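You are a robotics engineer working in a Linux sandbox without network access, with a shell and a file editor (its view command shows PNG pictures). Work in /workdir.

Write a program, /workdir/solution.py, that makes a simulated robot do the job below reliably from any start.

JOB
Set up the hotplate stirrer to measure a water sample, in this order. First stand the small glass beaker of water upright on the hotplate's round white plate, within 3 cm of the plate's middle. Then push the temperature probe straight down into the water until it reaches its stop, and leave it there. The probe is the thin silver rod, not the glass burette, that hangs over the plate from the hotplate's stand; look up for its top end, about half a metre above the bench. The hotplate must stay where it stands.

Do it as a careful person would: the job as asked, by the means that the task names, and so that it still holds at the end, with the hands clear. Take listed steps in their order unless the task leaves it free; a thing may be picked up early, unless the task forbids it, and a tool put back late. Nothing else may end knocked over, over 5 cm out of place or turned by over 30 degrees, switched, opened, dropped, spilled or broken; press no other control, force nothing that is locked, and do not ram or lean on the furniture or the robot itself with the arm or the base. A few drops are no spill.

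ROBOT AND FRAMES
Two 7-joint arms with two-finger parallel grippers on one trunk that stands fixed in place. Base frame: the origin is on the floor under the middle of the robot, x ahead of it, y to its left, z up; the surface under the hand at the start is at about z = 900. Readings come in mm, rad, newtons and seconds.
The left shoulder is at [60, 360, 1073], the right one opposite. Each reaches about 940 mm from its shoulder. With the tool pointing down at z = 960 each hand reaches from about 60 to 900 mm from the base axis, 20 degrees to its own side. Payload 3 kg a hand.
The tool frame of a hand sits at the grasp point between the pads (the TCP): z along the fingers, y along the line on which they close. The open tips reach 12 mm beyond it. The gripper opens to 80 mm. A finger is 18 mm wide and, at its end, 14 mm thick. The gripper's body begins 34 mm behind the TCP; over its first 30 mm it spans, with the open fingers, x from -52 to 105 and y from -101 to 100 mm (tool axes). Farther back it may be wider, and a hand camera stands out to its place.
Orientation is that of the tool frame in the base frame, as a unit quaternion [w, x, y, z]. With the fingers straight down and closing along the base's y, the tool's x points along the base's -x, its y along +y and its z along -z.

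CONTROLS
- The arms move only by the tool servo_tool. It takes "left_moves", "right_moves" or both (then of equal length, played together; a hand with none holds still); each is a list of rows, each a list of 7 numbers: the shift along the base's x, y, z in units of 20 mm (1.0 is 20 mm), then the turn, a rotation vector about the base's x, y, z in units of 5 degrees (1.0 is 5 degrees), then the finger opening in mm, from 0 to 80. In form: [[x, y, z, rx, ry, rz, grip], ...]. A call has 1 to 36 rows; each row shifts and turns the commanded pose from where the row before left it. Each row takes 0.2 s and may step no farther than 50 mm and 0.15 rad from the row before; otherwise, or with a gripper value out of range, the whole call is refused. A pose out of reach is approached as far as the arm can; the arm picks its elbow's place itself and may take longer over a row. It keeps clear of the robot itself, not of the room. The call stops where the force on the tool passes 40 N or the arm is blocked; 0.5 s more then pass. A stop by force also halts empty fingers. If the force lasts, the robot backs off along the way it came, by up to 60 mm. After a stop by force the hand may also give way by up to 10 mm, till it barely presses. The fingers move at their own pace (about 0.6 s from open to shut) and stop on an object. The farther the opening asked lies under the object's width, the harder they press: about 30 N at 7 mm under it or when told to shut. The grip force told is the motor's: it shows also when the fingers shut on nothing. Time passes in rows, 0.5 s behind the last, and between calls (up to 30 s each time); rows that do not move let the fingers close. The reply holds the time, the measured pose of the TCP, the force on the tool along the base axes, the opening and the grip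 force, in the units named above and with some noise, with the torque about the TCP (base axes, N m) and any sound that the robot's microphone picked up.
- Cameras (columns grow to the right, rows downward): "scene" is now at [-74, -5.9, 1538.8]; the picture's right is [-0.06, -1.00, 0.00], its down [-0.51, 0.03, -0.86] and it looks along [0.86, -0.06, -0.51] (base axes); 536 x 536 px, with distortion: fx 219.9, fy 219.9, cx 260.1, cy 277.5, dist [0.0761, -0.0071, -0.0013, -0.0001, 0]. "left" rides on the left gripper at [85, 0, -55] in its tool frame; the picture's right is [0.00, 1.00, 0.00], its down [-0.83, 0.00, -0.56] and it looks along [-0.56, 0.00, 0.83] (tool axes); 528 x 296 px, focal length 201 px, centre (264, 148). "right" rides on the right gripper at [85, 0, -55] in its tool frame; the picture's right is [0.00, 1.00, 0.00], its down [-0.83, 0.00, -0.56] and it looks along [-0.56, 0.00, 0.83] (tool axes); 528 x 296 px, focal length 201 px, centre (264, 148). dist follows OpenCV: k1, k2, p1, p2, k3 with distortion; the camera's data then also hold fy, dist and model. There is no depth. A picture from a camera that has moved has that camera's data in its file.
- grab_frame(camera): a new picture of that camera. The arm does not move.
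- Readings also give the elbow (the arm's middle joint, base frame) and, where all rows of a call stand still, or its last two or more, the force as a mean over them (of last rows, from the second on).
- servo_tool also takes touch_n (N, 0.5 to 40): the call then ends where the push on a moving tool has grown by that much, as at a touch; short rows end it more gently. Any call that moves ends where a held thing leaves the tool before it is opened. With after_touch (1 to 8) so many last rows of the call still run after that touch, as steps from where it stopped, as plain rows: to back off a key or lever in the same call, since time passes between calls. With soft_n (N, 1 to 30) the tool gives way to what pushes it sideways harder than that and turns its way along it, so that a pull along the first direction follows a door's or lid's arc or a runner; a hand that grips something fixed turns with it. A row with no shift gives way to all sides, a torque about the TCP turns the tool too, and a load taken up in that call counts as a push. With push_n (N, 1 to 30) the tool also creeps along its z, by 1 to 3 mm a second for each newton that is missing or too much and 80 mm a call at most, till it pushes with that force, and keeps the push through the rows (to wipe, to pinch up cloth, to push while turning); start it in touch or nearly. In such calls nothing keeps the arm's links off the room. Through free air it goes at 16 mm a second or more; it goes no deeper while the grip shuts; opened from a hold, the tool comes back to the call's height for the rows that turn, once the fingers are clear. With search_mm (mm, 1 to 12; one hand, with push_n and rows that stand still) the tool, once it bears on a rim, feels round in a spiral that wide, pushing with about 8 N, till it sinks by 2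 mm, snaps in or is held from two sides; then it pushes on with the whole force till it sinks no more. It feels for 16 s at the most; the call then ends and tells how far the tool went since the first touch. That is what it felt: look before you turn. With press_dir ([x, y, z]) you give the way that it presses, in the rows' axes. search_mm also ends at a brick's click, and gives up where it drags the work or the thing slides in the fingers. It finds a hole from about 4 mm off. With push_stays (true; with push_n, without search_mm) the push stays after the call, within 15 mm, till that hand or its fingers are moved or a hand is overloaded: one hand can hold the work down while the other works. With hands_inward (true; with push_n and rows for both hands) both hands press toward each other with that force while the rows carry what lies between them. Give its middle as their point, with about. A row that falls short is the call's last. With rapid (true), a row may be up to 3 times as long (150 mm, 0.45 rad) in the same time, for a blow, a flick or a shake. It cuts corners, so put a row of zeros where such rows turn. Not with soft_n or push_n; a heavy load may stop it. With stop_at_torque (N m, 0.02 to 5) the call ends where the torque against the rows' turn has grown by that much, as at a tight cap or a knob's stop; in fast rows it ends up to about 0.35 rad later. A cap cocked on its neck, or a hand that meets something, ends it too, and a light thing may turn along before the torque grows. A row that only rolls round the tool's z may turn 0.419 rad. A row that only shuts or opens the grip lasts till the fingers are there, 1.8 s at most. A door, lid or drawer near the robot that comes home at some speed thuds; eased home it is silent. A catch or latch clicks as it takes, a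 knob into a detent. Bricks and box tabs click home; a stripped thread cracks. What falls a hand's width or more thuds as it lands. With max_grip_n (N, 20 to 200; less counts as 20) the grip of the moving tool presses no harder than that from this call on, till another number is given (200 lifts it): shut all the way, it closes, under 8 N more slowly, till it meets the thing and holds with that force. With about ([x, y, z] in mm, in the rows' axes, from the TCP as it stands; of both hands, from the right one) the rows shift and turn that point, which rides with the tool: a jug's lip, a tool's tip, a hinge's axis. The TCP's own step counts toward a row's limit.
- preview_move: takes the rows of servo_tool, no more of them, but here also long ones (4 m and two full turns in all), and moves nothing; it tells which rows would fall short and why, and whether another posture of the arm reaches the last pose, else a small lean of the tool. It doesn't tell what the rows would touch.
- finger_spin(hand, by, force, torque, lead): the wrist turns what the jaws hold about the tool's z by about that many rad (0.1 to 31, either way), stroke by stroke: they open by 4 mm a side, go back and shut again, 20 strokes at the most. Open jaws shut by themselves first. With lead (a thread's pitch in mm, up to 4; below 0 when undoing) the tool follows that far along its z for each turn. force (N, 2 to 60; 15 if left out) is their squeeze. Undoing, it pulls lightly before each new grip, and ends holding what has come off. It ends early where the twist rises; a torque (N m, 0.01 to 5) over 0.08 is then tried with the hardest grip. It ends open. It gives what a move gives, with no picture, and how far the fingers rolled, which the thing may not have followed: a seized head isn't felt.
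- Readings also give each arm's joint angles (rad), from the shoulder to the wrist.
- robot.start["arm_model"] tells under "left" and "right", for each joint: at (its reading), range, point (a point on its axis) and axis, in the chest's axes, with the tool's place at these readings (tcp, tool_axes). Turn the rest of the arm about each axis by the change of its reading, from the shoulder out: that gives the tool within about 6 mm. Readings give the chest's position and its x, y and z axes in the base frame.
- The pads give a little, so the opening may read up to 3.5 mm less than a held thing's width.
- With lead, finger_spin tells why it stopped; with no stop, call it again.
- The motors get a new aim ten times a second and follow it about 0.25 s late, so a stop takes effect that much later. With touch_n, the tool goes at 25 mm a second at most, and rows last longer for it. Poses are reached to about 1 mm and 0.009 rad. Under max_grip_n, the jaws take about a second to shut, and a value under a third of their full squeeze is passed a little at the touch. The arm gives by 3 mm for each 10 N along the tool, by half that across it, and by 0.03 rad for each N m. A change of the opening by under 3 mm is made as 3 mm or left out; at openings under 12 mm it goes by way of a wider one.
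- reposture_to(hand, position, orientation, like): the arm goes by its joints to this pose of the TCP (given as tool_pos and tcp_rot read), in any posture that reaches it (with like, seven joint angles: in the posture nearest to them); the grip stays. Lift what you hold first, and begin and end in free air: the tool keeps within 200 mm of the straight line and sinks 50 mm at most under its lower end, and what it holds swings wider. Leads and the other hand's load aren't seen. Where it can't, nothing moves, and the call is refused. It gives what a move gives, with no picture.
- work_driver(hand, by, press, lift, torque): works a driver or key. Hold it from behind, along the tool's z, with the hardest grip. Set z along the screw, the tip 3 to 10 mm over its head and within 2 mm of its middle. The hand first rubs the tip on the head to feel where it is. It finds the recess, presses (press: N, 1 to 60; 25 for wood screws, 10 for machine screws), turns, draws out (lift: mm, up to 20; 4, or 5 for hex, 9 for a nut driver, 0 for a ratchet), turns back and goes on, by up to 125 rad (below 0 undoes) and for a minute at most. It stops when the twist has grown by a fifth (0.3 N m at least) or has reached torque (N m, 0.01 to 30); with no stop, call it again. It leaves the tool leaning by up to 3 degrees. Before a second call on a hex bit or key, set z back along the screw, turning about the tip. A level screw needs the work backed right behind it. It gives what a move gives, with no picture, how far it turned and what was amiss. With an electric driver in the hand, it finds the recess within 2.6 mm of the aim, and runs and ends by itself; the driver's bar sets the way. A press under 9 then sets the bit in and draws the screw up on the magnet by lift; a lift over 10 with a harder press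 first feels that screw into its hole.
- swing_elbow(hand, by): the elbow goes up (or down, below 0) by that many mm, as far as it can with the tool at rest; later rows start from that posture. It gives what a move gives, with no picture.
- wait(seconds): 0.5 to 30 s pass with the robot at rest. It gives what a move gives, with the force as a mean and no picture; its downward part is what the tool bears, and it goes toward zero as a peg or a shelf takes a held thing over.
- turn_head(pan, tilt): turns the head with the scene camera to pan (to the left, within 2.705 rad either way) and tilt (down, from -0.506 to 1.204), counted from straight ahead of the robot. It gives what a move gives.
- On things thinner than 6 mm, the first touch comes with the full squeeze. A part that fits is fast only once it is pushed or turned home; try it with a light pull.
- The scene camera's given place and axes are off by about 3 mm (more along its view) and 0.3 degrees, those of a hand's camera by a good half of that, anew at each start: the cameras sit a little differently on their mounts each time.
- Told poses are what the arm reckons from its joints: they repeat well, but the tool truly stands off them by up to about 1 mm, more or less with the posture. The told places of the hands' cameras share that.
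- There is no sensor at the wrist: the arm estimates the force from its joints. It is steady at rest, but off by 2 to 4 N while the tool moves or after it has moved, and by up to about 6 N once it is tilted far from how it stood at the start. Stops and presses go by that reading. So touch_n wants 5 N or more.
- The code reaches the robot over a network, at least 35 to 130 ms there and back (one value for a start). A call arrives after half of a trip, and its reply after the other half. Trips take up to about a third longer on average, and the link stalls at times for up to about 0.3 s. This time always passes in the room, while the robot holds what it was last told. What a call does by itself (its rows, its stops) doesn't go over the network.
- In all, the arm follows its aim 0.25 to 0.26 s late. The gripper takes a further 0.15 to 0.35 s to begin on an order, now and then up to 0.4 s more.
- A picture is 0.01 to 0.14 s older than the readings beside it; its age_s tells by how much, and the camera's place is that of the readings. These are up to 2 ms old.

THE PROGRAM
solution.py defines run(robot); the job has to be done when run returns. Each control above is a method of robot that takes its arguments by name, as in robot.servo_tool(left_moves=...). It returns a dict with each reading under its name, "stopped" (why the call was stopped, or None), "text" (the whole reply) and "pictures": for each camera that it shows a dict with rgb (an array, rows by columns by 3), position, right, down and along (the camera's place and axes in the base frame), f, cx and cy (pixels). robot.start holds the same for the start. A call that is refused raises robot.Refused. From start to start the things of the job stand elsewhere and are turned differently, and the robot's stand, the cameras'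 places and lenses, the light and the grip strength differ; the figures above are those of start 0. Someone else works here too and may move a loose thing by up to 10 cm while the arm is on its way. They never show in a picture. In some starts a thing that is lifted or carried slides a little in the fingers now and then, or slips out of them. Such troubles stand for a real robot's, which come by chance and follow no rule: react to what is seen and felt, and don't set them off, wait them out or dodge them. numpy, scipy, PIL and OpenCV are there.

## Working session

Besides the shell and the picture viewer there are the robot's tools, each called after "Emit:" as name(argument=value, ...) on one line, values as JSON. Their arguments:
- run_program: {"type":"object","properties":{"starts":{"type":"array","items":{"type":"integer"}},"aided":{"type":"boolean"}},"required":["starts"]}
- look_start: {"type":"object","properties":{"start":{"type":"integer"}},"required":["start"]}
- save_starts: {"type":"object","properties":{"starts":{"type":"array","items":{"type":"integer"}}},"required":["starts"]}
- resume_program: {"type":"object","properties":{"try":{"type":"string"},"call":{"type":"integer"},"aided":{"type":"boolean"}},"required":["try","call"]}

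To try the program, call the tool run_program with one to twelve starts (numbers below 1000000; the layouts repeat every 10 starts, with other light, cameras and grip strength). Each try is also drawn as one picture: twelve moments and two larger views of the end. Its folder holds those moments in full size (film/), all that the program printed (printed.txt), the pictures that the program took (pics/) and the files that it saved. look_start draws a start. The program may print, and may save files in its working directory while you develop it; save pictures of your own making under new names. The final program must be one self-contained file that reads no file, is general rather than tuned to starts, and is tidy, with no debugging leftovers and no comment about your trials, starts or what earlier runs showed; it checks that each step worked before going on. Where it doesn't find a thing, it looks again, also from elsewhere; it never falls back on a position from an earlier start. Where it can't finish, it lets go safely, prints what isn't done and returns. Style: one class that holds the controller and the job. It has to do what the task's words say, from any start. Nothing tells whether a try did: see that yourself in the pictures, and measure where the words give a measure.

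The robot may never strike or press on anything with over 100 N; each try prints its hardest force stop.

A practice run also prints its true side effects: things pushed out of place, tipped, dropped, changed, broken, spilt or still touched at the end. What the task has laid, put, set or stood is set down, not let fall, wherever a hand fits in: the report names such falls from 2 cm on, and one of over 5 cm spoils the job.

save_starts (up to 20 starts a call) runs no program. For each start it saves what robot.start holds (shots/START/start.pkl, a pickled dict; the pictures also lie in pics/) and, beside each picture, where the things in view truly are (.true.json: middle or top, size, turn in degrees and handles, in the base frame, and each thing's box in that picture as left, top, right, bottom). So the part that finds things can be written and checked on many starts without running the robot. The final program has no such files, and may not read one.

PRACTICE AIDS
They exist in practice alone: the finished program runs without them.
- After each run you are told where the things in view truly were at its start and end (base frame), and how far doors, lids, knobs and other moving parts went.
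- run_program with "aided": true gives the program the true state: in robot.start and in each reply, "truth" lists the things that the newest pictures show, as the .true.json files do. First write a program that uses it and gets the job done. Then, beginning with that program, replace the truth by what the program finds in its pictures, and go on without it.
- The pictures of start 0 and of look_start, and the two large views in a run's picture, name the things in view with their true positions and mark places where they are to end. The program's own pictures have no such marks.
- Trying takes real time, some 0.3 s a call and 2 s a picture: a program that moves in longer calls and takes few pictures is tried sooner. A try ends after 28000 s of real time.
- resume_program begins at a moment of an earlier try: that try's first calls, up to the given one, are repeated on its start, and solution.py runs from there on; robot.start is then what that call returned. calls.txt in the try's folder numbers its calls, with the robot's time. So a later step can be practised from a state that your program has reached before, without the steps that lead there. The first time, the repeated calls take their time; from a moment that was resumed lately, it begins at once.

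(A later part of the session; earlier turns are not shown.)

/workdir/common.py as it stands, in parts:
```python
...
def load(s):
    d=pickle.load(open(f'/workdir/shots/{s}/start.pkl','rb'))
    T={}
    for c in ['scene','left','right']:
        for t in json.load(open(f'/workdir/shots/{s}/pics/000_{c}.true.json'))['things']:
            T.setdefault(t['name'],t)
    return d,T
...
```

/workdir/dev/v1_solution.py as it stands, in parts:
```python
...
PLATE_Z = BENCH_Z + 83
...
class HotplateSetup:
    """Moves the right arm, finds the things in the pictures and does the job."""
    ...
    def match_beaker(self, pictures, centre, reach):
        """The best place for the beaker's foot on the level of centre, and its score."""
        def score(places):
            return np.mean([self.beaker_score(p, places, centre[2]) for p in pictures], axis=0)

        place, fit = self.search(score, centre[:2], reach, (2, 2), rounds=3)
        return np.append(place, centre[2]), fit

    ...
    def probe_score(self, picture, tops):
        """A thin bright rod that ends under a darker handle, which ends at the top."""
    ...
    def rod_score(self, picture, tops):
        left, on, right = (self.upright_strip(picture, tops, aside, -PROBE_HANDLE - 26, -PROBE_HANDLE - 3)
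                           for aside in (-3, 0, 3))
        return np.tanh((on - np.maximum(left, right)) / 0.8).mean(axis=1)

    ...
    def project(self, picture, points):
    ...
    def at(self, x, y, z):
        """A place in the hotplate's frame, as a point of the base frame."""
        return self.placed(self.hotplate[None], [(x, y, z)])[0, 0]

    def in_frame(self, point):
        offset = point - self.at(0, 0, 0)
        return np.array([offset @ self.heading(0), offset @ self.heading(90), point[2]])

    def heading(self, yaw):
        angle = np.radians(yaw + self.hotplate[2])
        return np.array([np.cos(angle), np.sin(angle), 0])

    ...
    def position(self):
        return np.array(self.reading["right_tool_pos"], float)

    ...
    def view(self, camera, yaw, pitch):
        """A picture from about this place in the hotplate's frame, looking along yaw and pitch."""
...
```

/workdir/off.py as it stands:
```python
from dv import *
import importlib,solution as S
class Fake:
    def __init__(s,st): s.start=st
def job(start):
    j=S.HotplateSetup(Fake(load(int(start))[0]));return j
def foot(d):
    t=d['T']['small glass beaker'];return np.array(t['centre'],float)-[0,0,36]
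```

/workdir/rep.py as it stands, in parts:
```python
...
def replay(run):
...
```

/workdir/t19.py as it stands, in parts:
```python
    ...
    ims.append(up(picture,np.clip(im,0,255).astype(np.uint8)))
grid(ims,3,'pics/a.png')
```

View /workdir/runs/012_start109/film.png

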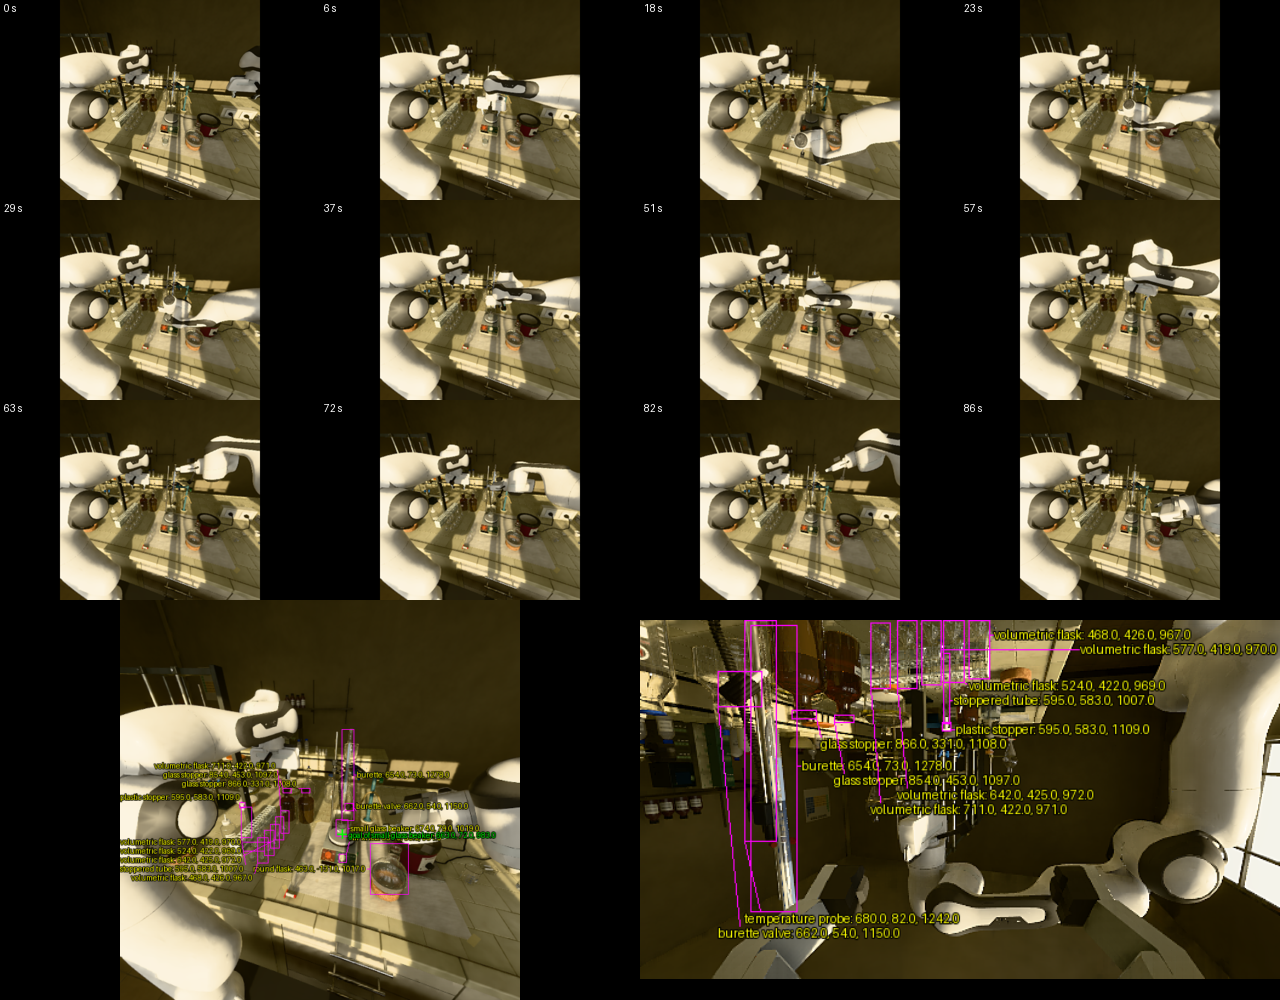

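```bash
cd /workdir && cat > solution.py <<'E'
import numpy as np
def run(robot):
    s=robot.start
    print(s['text'])
    n=32
    r=robot.servo_tool(right_moves=[[0,0,-128/n/20,0,0,0,80]]*n,touch_n=10)
    print(r['stopped']);print(r['text'])
    r=robot.wait(seconds=0.5);print(r['right_tool_pos'],r['right_wrist_force'],r['right_wrist_torque'])
    r=robot.servo_tool(right_moves=[[0,0,-2/20,0,0,0,80]]*5,touch_n=10)
    print(r['stopped']);print(r['right_tool_pos'],r['right_wrist_force'],r['right_wrist_torque'])
    r=robot.servo_tool(right_moves=[[0,0,10/20,0,0,0,80]]*2)
    print(r['stopped']);print(r['right_tool_pos'],r['right_wrist_force'],r['right_wrist_torque'])
E
```

```text
(no output)
```

Emit:
resume_program(try="012_start109", call=45)

```text
start 109: the program ran to its end; ended at 75 s after 4 calls; force stops 0; side effects: none; picture: runs/013_start109/film.png
truly, at the start (base frame, mm): small glass beaker middle [401.0, 83.0, 936.0], turned -156.0 degrees; round hot plate top [663.0, 71.0, 983.0], turned -90.0 degrees; temperature probe middle [680.0, 82.0, 1350.0], slid to 0.0 (shut 0.0, open 108.0); burette middle [654.0, 73.0, 1278.0], turned -90.0 degrees; plastic stopper middle [595.0, 583.0, 1109.0], turned -90.0 degrees; mantle knob middle [572.0, -303.0, 964.0], turned to 0.0 degrees (shut 0.0, open 270.0); glass stopper middle [866.0, 331.0, 1108.0], turned 110.0 degrees; burette valve middle [662.0, 54.0, 1150.0], turned to 0.0 degrees (shut 0.0, open 180.0); glass stopper middle [854.0, 453.0, 1097.0], turned -98.0 degrees; volumetric flask middle [577.0, 419.0, 970.0], turned 5.0 degrees; heating mantle middle [655.0, -262.0, 974.0], turned -90.0 degrees; volumetric flask middle [524.0, 422.0, 969.0], turned -29.0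 degrees; volumetric flask middle [642.0, 425.0, 972.0], turned -21.0 degrees; stoppered tube middle [595.0, 583.0, 1007.0], turned -90.0 degrees; volumetric flask middle [468.0, 426.0, 967.0], turned -3.0 degrees; small glass beaker middle [605.0, -460.0, 936.0], turned -94.0 degrees
truly, at the end (base frame, mm): small glass beaker middle [674.0, 79.0, 1019.0], turned -158.0 degrees; round hot plate top [663.0, 72.0, 983.0], turned -90.0 degrees; temperature probe middle [680.0, 82.0, 1242.0], slid to 108.0 (shut 0.0, open 108.0); burette middle [654.0, 73.0, 1278.0], turned -90.0 degrees; burette valve middle [662.0, 54.0, 1150.0], turned to 0.0 degrees (shut 0.0, open 180.0); plastic stopper middle [595.0, 583.0, 1109.0], turned -90.0 degrees; glass stopper middle [866.0, 331.0, 1108.0], turned 110.0 degrees; glass stopper middle [854.0, 453.0, 1097.0], turned -98.0 degrees; volumetric flask middle [577.0, 419.0, 970.0], turned 5.0 degrees; volumetric flask middle [524.0, 422.0, 969.0], turned -29.0 degrees; volumetric flask middle [642.0, 425.0, 972.0], turned -21.0 degrees; stoppered tube middle [595.0, 583.0, 1007.0], turned -90.0 degrees; volumetric flask middle [468.0, 426.0, 967.0], turned -3.0 degrees; volumetric flask middle [711.0, 422.0, 971.0], turned -47.0 degrees; volumetric flask middle [534.0, 501.0, 967.0], turned -16.0 degrees; volumetric flask middle [593.0, 508.0, 966.0], turned -42.0 degrees
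truly, parts that move: temperature probe slides from 0 (shut) to 108 (open) mm: 0 at the start, 0 to 108 on the way, 108 at the end; mantle knob turns from 0 (shut) to 270 (open) degrees: 0 at the start, 0 to 0 on the way, 0 at the end; burette valve turns from 0 (shut) to 180 (open) degrees: 0 at the start, 0 to 0 on the way, 0 at the end; stir knob turns from 0 (shut) to 270 (open) degrees: 0 at the start, 0 to 0 on the way, 0 at the end; heat knob turns from 0 (shut) to 270 (open) degrees: 0 at the start, 0 to 0 on the way, 0 at the end; hotplate power switch turns from 0 (shut) to 24 (open) degrees: 0 at the start, 0 to 0 on the way, 0 at the end; pear funnel stopcock turns from 0 (shut) to 90 (open) degrees: 90 at the start, 90 to 90 on the way, 90 at the end; top stirrer drawer unit drawer slides from 0 (shut) to 475 (open) mm: 0 at the start, 0 to 0 on the way, 0 at the end
time_s: 64.4
left_tool_pos: [573.2, 360.7, 1305.8]
left_tcp_rot: [-0.001, -0.001, 1.0, 0.0]
left_wrist_force: [-1.7, -0.3, 0.3]
left_wrist_torque: [0.27, -0.02, -0.06]
left_gripper_width: 80.0
left_grip_force: 0.0
left_joint angles: [0.012, -0.099, -0.012, 1.58, -0.002, 1.663, 0.002]
left_elbow: [109.9, 360.1, 1395.9]
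right_tool_pos: [632.7, 88.9, 1461.9]
right_tcp_rot: [0.545, -0.42, 0.627, 0.366]
right_wrist_force: [1.5, -2.5, -1.5]
right_wrist_torque: [0.28, 0.06, 0.23]
right_gripper_width: 80.0
right_grip_force: 0.1
right_joint angles: [0.532, 0.134, 0.084, 1.41, 1.264, 0.586, -1.307]
right_elbow: [163.0, -291.1, 1375.0]
right joints allow a turn about the tool's z of: [3.316, -2.269]
chest position: [0.1, 0.2, 1073.0]
chest axes: [[1.0, 0.0001, -0.0001], [-0.0001, 1.0, 0.0], [0.0001, 0.0, 1.0]]
head pan, tilt: [0.264, 0.504]
stopped in row 32 (right hand): the force on the tool changed by as much as was asked; the commanded pose now lies on the row's line, as far along as the tool got
time_s: 71.7
left_tool_pos: [573.1, 360.4, 1305.9]
left_tcp_rot: [-0.001, -0.001, 1.0, 0.0]
left_wrist_force: [-1.5, -0.3, 0.3]
left_wrist_torque: [0.2, -0.07, -0.14]
left_gripper_width: 80.0
left_grip_force: 0.0
left_joint angles: [0.012, -0.099, -0.012, 1.58, -0.002, 1.663, 0.002]
left_elbow: [111.1, 360.0, 1396.2]
right_tool_pos: [631.4, 88.2, 1340.2]
right_tcp_rot: [0.548, -0.422, 0.624, 0.363]
right_wrist_force: [1.4, -2.1, -0.3]
right_wrist_torque: [0.25, -0.17, 0.13]
right_gripper_width: 80.0
right_grip_force: 0.0
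right_joint angles: [0.503, 0.105, 0.124, 1.67, 1.628, 0.546, -1.747]
right_elbow: [155.0, -295.9, 1378.9]
right joints allow a turn about the tool's z of: [3.665, -1.92]
chest position: [-0.0, 0.1, 1073.0]
chest axes: [[1.0, 0.0, 0.0], [0.0, 1.0, 0.0], [0.0, 0.0, 1.0]]
head pan, tilt: [0.264, 0.504]
stopped in row 32 (right hand): the force on the tool changed by as much as was asked; the commanded pose now lies on the row's line, as far along as the tool got
[632.1, 88.8, 1340.4] [1.0, -2.7, 1.2] [0.24, -0.26, 0.32]
stopped in row 5 (right hand): the force on the tool changed by as much as was asked; the commanded pose now lies on the row's line, as far along as the tool got
[631.8, 88.2, 1340.1] [0.4, -2.1, 1.0] [0.24, -0.25, 0.18]
None
[632.3, 88.6, 1359.1] [1.2, -1.8, -0.7] [0.14, -0.05, 0.11]
```

```bash
cd /workdir && cp dev/v1_solution.py solution.py && cat > t22.py <<'E'
import sys
from rep import *
import cv2
tiles=[]
for run in sys.argv[1:]:
    j,L=replay(run)
    row=[]
    for k,f,p in L:
        if k!='plate':continue
        ft,v=j.match_beaker([p],j.at(0,0,983),(56,56))
        c=j.project(p,j.at(0,0,1020)[None])[0].astype(int)
        im=np.ascontiguousarray(p['rgb'][max(c[1]-55,0):c[1]+55,c[0]-55:c[0]+55][::-1,::-1])
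        im=cv2.resize(im,(260,260),interpolation=cv2.INTER_CUBIC)
        cv2.putText(im,'%.2f %s'%(v,j.in_frame(ft)[:2].round()),(2,14),0,0.5,(255,0,0),1)
        row.append(im)
    row=(row+[np.zeros((260,260,3),np.uint8)]*7)[:6]
    tiles.append(np.hstack(row))
cv2.imwrite('pics/a.png',np.vstack(tiles)[...,::-1])
E
python3 t22.py runs/012_start109 runs/012_start106 runs/012_start103 runs/011_start101
```

```text
(no output)
```

View /workdir/pics/a.png

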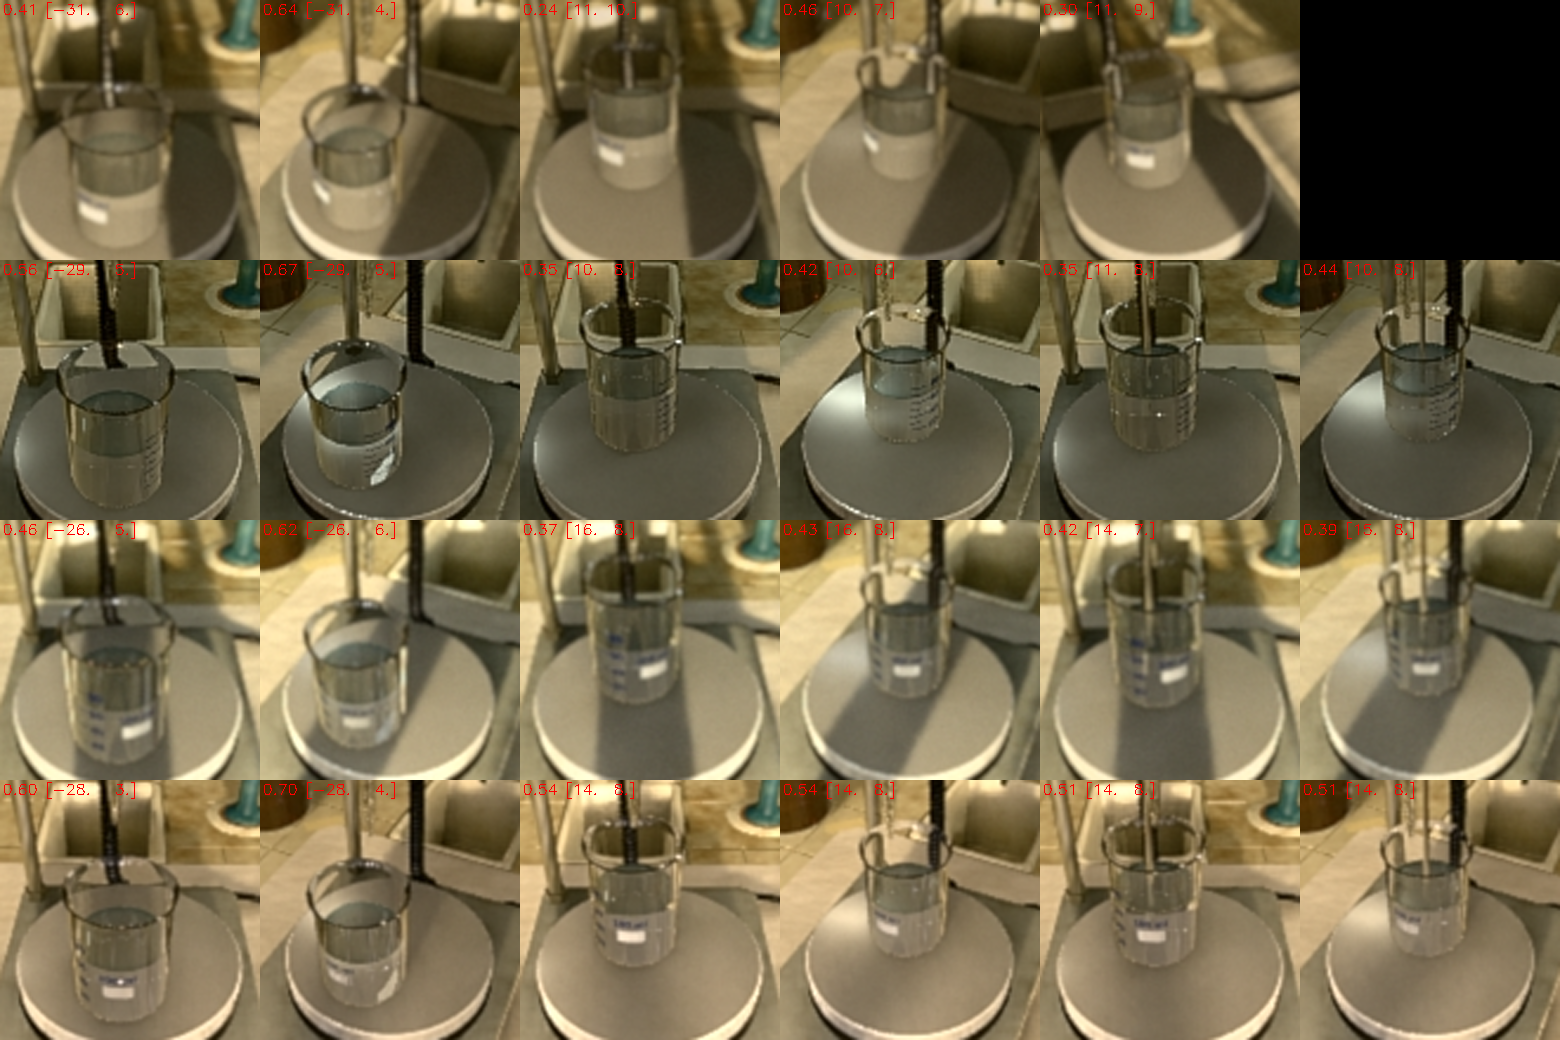

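Emit:
save_starts(starts=[100,101,102,103,104,105,106,107,108,109])

```text
shots/100: start.pkl, pics/000_scene.true.json, pics/000_right.true.json, pics/000_left.true.json
shots/101: start.pkl, pics/000_scene.true.json, pics/000_right.true.json, pics/000_left.true.json
shots/102: start.pkl, pics/000_scene.true.json, pics/000_right.true.json, pics/000_left.true.json
shots/103: start.pkl, pics/000_scene.true.json, pics/000_right.true.json, pics/000_left.true.json
shots/104: start.pkl, pics/000_scene.true.json, pics/000_right.true.json, pics/000_left.true.json
shots/105: start.pkl, pics/000_scene.true.json, pics/000_right.true.json, pics/000_left.true.json
shots/106: start.pkl, pics/000_scene.true.json, pics/000_right.true.json, pics/000_left.true.json
shots/107: start.pkl, pics/000_scene.true.json, pics/000_right.true.json, pics/000_left.true.json
shots/108: start.pkl, pics/000_scene.true.json, pics/000_right.true.json, pics/000_left.true.json
shots/109: start.pkl, pics/000_scene.true.json, pics/000_right.true.json, pics/000_left.true.json
```

```bash
cd /workdir && cat > t23.py <<'E'
import sys,json
from rep import *
for run in sys.argv[1:]:
    j,L=replay(run);s=int(run.split('start')[-1])
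    T=json.load(open(f'shots/{s}/pics/000_scene.true.json'))
    T=T if isinstance(T,list) else T['things'] if 'things' in T else T
    b=[t for t in T if 'beaker' in json.dumps(t)]
    p=[p for k,f,p in L if k=='bench'][1]
    ft,v=j.match_beaker([p],j.at(-260,0,900),(90,140))
    print(s,ft.round(),[ (t.get('centre') if isinstance(t,dict) else t) for t in b])
E
python3 t23.py runs/011* runs/012*; python3 - <<'E'
import cv2
a=cv2.imread('/workdir/shots/102/pics/000_scene.png')
cv2.imwrite('/workdir/pics/a.png',cv2.resize(a[130:430,110:450],None,fx=3.5,fy=3.5,interpolation=cv2.INTER_CUBIC))
E
```

```text
100 [364. -55. 900.] [[365.0, -55.0, 936.0]]
101 [560. -23. 900.] [[560.0, -22.0, 936.0]]
102 [364.  64. 900.] [[364.0, 65.0, 936.0]]
103 [397.  60. 900.] [[395.0, 58.0, 936.0]]
104 [425.  98. 900.] [[425.0, 98.0, 936.0], [605.0, -460.0, 936.0]]
105 [382.   2. 900.] [[381.0, 3.0, 936.0]]
106 [452.  83. 900.] [[452.0, 84.0, 936.0]]
107 [ 490. -112.  900.] [[490.0, -111.0, 936.0]]
108 [422.  26. 900.] [[423.0, 27.0, 936.0], [605.0, -460.0, 936.0]]
109 [400.  84. 900.] [[401.0, 83.0, 936.0], [605.0, -460.0, 936.0]]
```

View /workdir/pics/a.png

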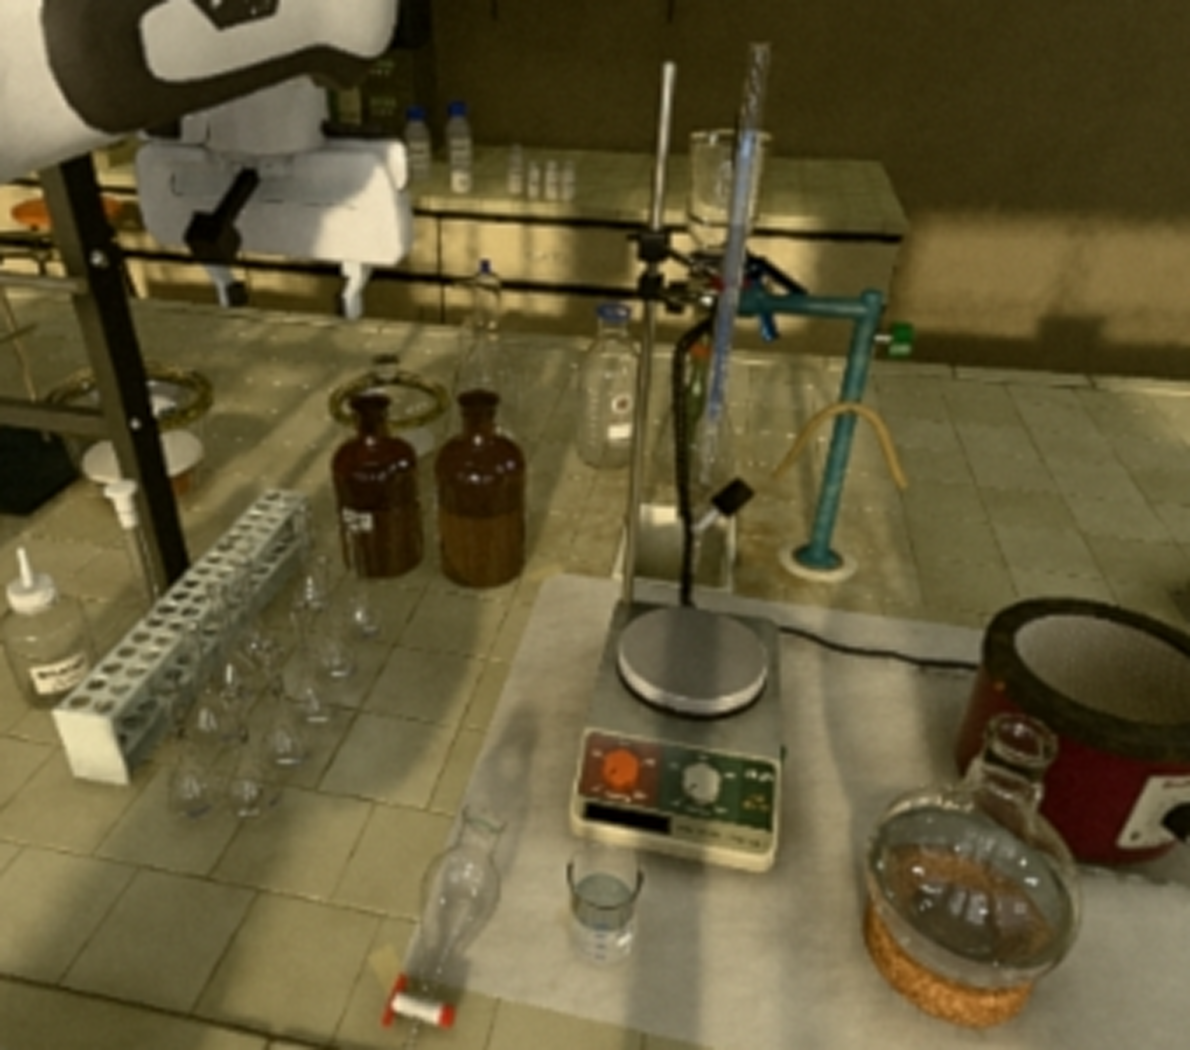

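```bash
cd /workdir && grep -n grab_frame runs/012_start106/calls.txt runs/012_start103/calls.txt | tr '\n' ' ' | sed 's/runs.012_//g;s/calls.txt:[0-9]*://g;s/ s grab_frame//g'; sed '/^def run(robot)/,$d' dev/v1_solution.py > solution.py && cat >> solution.py <<'E'
def run(robot):
    j=HotplateSetup(robot)
    c=robot.start['pictures']['right']['position']
    j.hotplate=np.array([663,71.5,0.]) if abs(j.position[1]-30)<45 and False else None
    import os
    j.hotplate=np.array(HP,float)
    out=[]
    for yaw,distance,height,pitch in ((0,200,205,45),(15,200,215,45),(25,205,235,45),(25,200,190,45),(35,200,205,45),(45,200,215,45),(55,200,215,45),(25,205,290,52),(0,205,290,52),(-30,205,225,45)):
        camera=-distance*j.heading(yaw)+[0,0,PLATE_Z+height]
        p=j.view(camera,yaw,pitch)
        f,v=j.match_beaker([p],j.at(0,0,PLATE_Z),(56,56))
        out.append('%d/%d:%.2f(%d,%d)'%(yaw,height,v,*j.in_frame(f)[:2].round()))
    print(*out)
HP=(663,71.5,0)
E
```

```text
start106/3 4.2 start106/5 5.3 start106/7 7.0 start106/10 9.5 start106/22 29.8 start106/24 31.4 start106/33 49.0 start106/35 50.6 start106/38 54.9 start106/40 56.4 start106/48 70.3 start106/51 75.3 start106/53 76.9 start103/3 4.8 start103/5 5.8 start103/7 7.5 start103/10 10.2 start103/22 30.8 start103/24 32.5 start103/33 50.8 start103/35 52.3 start103/38 56.7 start103/40 58.9 start103/48 74.3 start103/51 79.4 start103/53 80.9 
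```

Emit:
resume_program(try="012_start109", call=37)

```text
start 109: the program ran to its end; ended at 69 s after 20 calls; force stops 0; side effects: none; picture: runs/015_start109/film.png
truly, at the start (base frame, mm): small glass beaker middle [401.0, 83.0, 936.0], turned -156.0 degrees; round hot plate top [663.0, 71.0, 983.0], turned -90.0 degrees; temperature probe middle [680.0, 82.0, 1350.0], slid to 0.0 (shut 0.0, open 108.0); burette middle [654.0, 73.0, 1278.0], turned -90.0 degrees; plastic stopper middle [595.0, 583.0, 1109.0], turned -90.0 degrees; mantle knob middle [572.0, -303.0, 964.0], turned to 0.0 degrees (shut 0.0, open 270.0); glass stopper middle [866.0, 331.0, 1108.0], turned 110.0 degrees; burette valve middle [662.0, 54.0, 1150.0], turned to 0.0 degrees (shut 0.0, open 180.0); glass stopper middle [854.0, 453.0, 1097.0], turned -98.0 degrees; volumetric flask middle [577.0, 419.0, 970.0], turned 5.0 degrees; heating mantle middle [655.0, -262.0, 974.0], turned -90.0 degrees; volumetric flask middle [524.0, 422.0, 969.0], turned -29.0 degrees; volumetric flask middle [642.0, 425.0, 972.0], turned -21.0 degrees; stoppered tube middle [595.0, 583.0, 1007.0], turned -90.0 degrees; volumetric flask middle [468.0, 426.0, 967.0], turned -3.0 degrees; small glass beaker middle [605.0, -460.0, 936.0], turned -94.0 degrees
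truly, at the end (base frame, mm): small glass beaker middle [674.0, 79.0, 1019.0], turned -158.0 degrees; round hot plate top [663.0, 72.0, 983.0], turned -90.0 degrees; temperature probe middle [680.0, 82.0, 1350.0], slid to 0.0 (shut 0.0, open 108.0); burette valve middle [662.0, 54.0, 1150.0], turned to 0.0 degrees (shut 0.0, open 180.0); burette middle [654.0, 73.0, 1278.0], turned -90.0 degrees; heat knob middle [533.0, 119.0, 951.0], turned to 0.0 degrees (shut 0.0, open 270.0); stir knob middle [533.0, 53.0, 951.0], turned to 0.0 degrees (shut 0.0, open 270.0); hotplate stirrer middle [639.0, 79.0, 1180.0], turned -90.0 degrees; plastic stopper middle [595.0, 583.0, 1109.0], turned -90.0 degrees; small separating funnel middle [384.0, 223.0, 923.0], turned -93.0 degrees; round flask middle [463.0, -131.0, 1017.0], turned 123.0 degrees; glass stopper middle [866.0, 331.0, 1108.0], turned 110.0 degrees; glass stopper middle [854.0, 453.0, 1097.0], turned -98.0 degrees; volumetric flask middle [577.0, 419.0, 970.0], turned 5.0 degrees; volumetric flask middle [524.0, 422.0, 969.0], turned -29.0 degrees; pear funnel stopcock middle [327.0, 233.0, 910.0], turned to 90.0 degrees (shut 0.0, open 90.0)
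truly, parts that move: temperature probe slides from 0 (shut) to 108 (open) mm: 0 at the start, 0 to 0 on the way, 0 at the end; mantle knob turns from 0 (shut) to 270 (open) degrees: 0 at the start, 0 to 0 on the way, 0 at the end; burette valve turns from 0 (shut) to 180 (open) degrees: 0 at the start, 0 to 0 on the way, 0 at the end; stir knob turns from 0 (shut) to 270 (open) degrees: 0 at the start, 0 to 0 on the way, 0 at the end; heat knob turns from 0 (shut) to 270 (open) degrees: 0 at the start, 0 to 0 on the way, 0 at the end; hotplate power switch turns from 0 (shut) to 24 (open) degrees: 0 at the start, 0 to 0 on the way, 0 at the end; pear funnel stopcock turns from 0 (shut) to 90 (open) degrees: 90 at the start, 90 to 90 on the way, 90 at the end; top stirrer drawer unit drawer slides from 0 (shut) to 475 (open) mm: 0 at the start, 0 to 0 on the way, 0 at the end
0/205:0.27(12,10) 15/215:0.36(10,9) 25/235:0.50(10,8) 25/190:0.44(10,8) 35/205:0.47(10,7) 45/215:0.55(10,7) 55/215:0.52(9,8) 25/290:0.39(10,8) 0/290:0.28(12,8) -30/225:0.24(12,9)
```

Emit:
resume_program(try="012_start109", call=3)

```text
start 109: the program ran to its end; ended at 20 s after 20 calls; force stops 0; side effects: none; picture: runs/016_start109/film.png
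truly, at the start (base frame, mm): small glass beaker middle [401.0, 83.0, 936.0], turned -156.0 degrees; round hot plate top [663.0, 71.0, 983.0], turned -90.0 degrees; temperature probe middle [680.0, 82.0, 1350.0], slid to 0.0 (shut 0.0, open 108.0); burette middle [654.0, 73.0, 1278.0], turned -90.0 degrees; plastic stopper middle [595.0, 583.0, 1109.0], turned -90.0 degrees; mantle knob middle [572.0, -303.0, 964.0], turned to 0.0 degrees (shut 0.0, open 270.0); glass stopper middle [866.0, 331.0, 1108.0], turned 110.0 degrees; burette valve middle [662.0, 54.0, 1150.0], turned to 0.0 degrees (shut 0.0, open 180.0); glass stopper middle [854.0, 453.0, 1097.0], turned -98.0 degrees; volumetric flask middle [577.0, 419.0, 970.0], turned 5.0 degrees; heating mantle middle [655.0, -262.0, 974.0], turned -90.0 degrees; volumetric flask middle [524.0, 422.0, 969.0], turned -29.0 degrees; volumetric flask middle [642.0, 425.0, 972.0], turned -21.0 degrees; stoppered tube middle [595.0, 583.0, 1007.0], turned -90.0 degrees; volumetric flask middle [468.0, 426.0, 967.0], turned -3.0 degrees; small glass beaker middle [605.0, -460.0, 936.0], turned -94.0 degrees
truly, at the end (base frame, mm): small glass beaker middle [401.0, 83.0, 936.0], turned -156.0 degrees; round hot plate top [663.0, 71.0, 983.0], turned -90.0 degrees; temperature probe middle [680.0, 82.0, 1350.0], slid to 0.0 (shut 0.0, open 108.0); burette valve middle [662.0, 54.0, 1150.0], turned to 0.0 degrees (shut 0.0, open 180.0); burette middle [654.0, 73.0, 1278.0], turned -90.0 degrees; heat knob middle [533.0, 119.0, 951.0], turned to 0.0 degrees (shut 0.0, open 270.0); stir knob middle [533.0, 53.0, 951.0], turned to 0.0 degrees (shut 0.0, open 270.0); hotplate stirrer middle [639.0, 79.0, 1180.0],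 turned -90.0 degrees; plastic stopper middle [595.0, 583.0, 1109.0], turned -90.0 degrees; small separating funnel middle [384.0, 223.0, 923.0], turned -93.0 degrees; round flask middle [463.0, -131.0, 1017.0], turned 123.0 degrees; glass stopper middle [866.0, 331.0, 1108.0], turned 110.0 degrees; glass stopper middle [854.0, 453.0, 1097.0], turned -98.0 degrees; volumetric flask middle [577.0, 419.0, 970.0], turned 5.0 degrees; volumetric flask middle [524.0, 422.0, 969.0], turned -29.0 degrees; pear funnel stopcock middle [327.0, 233.0, 910.0], turned to 90.0 degrees (shut 0.0, open 90.0)
truly, parts that move: temperature probe slides from 0 (shut) to 108 (open) mm: 0 at the start, 0 to 0 on the way, 0 at the end; mantle knob turns from 0 (shut) to 270 (open) degrees: 0 at the start, 0 to 0 on the way, 0 at the end; burette valve turns from 0 (shut) to 180 (open) degrees: 0 at the start, 0 to 0 on the way, 0 at the end; stir knob turns from 0 (shut) to 270 (open) degrees: 0 at the start, 0 to 0 on the way, 0 at the end; heat knob turns from 0 (shut) to 270 (open) degrees: 0 at the start, 0 to 0 on the way, 0 at the end; hotplate power switch turns from 0 (shut) to 24 (open) degrees: 0 at the start, 0 to 0 on the way, 0 at the end; pear funnel stopcock turns from 0 (shut) to 90 (open) degrees: 90 at the start, 90 to 90 on the way, 90 at the end
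0/205:0.18(28,40) 15/215:0.19(0,25) 25/235:0.20(9,20) 25/190:0.19(-9,12) 35/205:0.20(8,3) 45/215:0.21(37,-9) 55/215:0.22(-7,0) 25/290:0.22(32,12) 0/290:0.15(26,48) -30/225:0.16(17,1)
```

```bash
cd /workdir && cp dev/v1_solution.py solution.py && cat > t24.py <<'E'
import sys
from rep import *
import cv2
tiles=[]
for run in sys.argv[1:]:
    j,L=replay(run)
    P=[p for k,f,p in L if k=='probe']
    top=j.at(*S.PROBE_TOP)
    tops=top-np.arange(0,109,2)[:,None]*np.array([0,0,1.])
    p=P[2]
    ps=j.probe_score(p,tops);rs=j.rod_score(p,tops)
    print(run[-12:],'probe max %.2f at %d'%(ps[:40].max(),2*ps[:40].argmax()),'rod max %.2f at %d'%(rs[:40].max(),2*rs[:40].argmax()))
    for q in (P[1],P[2]):
        c=j.project(q,(top-[0,0,80])[None])[0].astype(int)
        im=np.ascontiguousarray(q['rgb'][max(c[1]-100,0):c[1]+100,c[0]-35:c[0]+35][::-1,::-1])
        tiles.append(cv2.resize(im,(154,440),interpolation=cv2.INTER_CUBIC))
cv2.imwrite('pics/a.png',np.vstack([np.hstack(tiles[:10]),np.hstack(tiles[10:])])[...,::-1])
E
python3 t24.py runs/011* runs/012*
```

```text
011_start100 probe max 0.23 at 46 rod max 0.05 at 26
011_start101 probe max 0.30 at 46 rod max -0.05 at 32
012_start102 probe max 0.27 at 38 rod max 0.13 at 38
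012_start103 probe max 0.30 at 34 rod max -0.07 at 46
012_start104 probe max 0.31 at 32 rod max 0.04 at 42
012_start105 probe max 0.31 at 36 rod max -0.02 at 16
012_start106 probe max 0.25 at 42 rod max 0.12 at 12
012_start107 probe max 0.24 at 32 rod max -0.11 at 38
012_start108 probe max 0.31 at 34 rod max -0.03 at 46
012_start109 probe max 0.39 at 36 rod max 0.01 at 26
```

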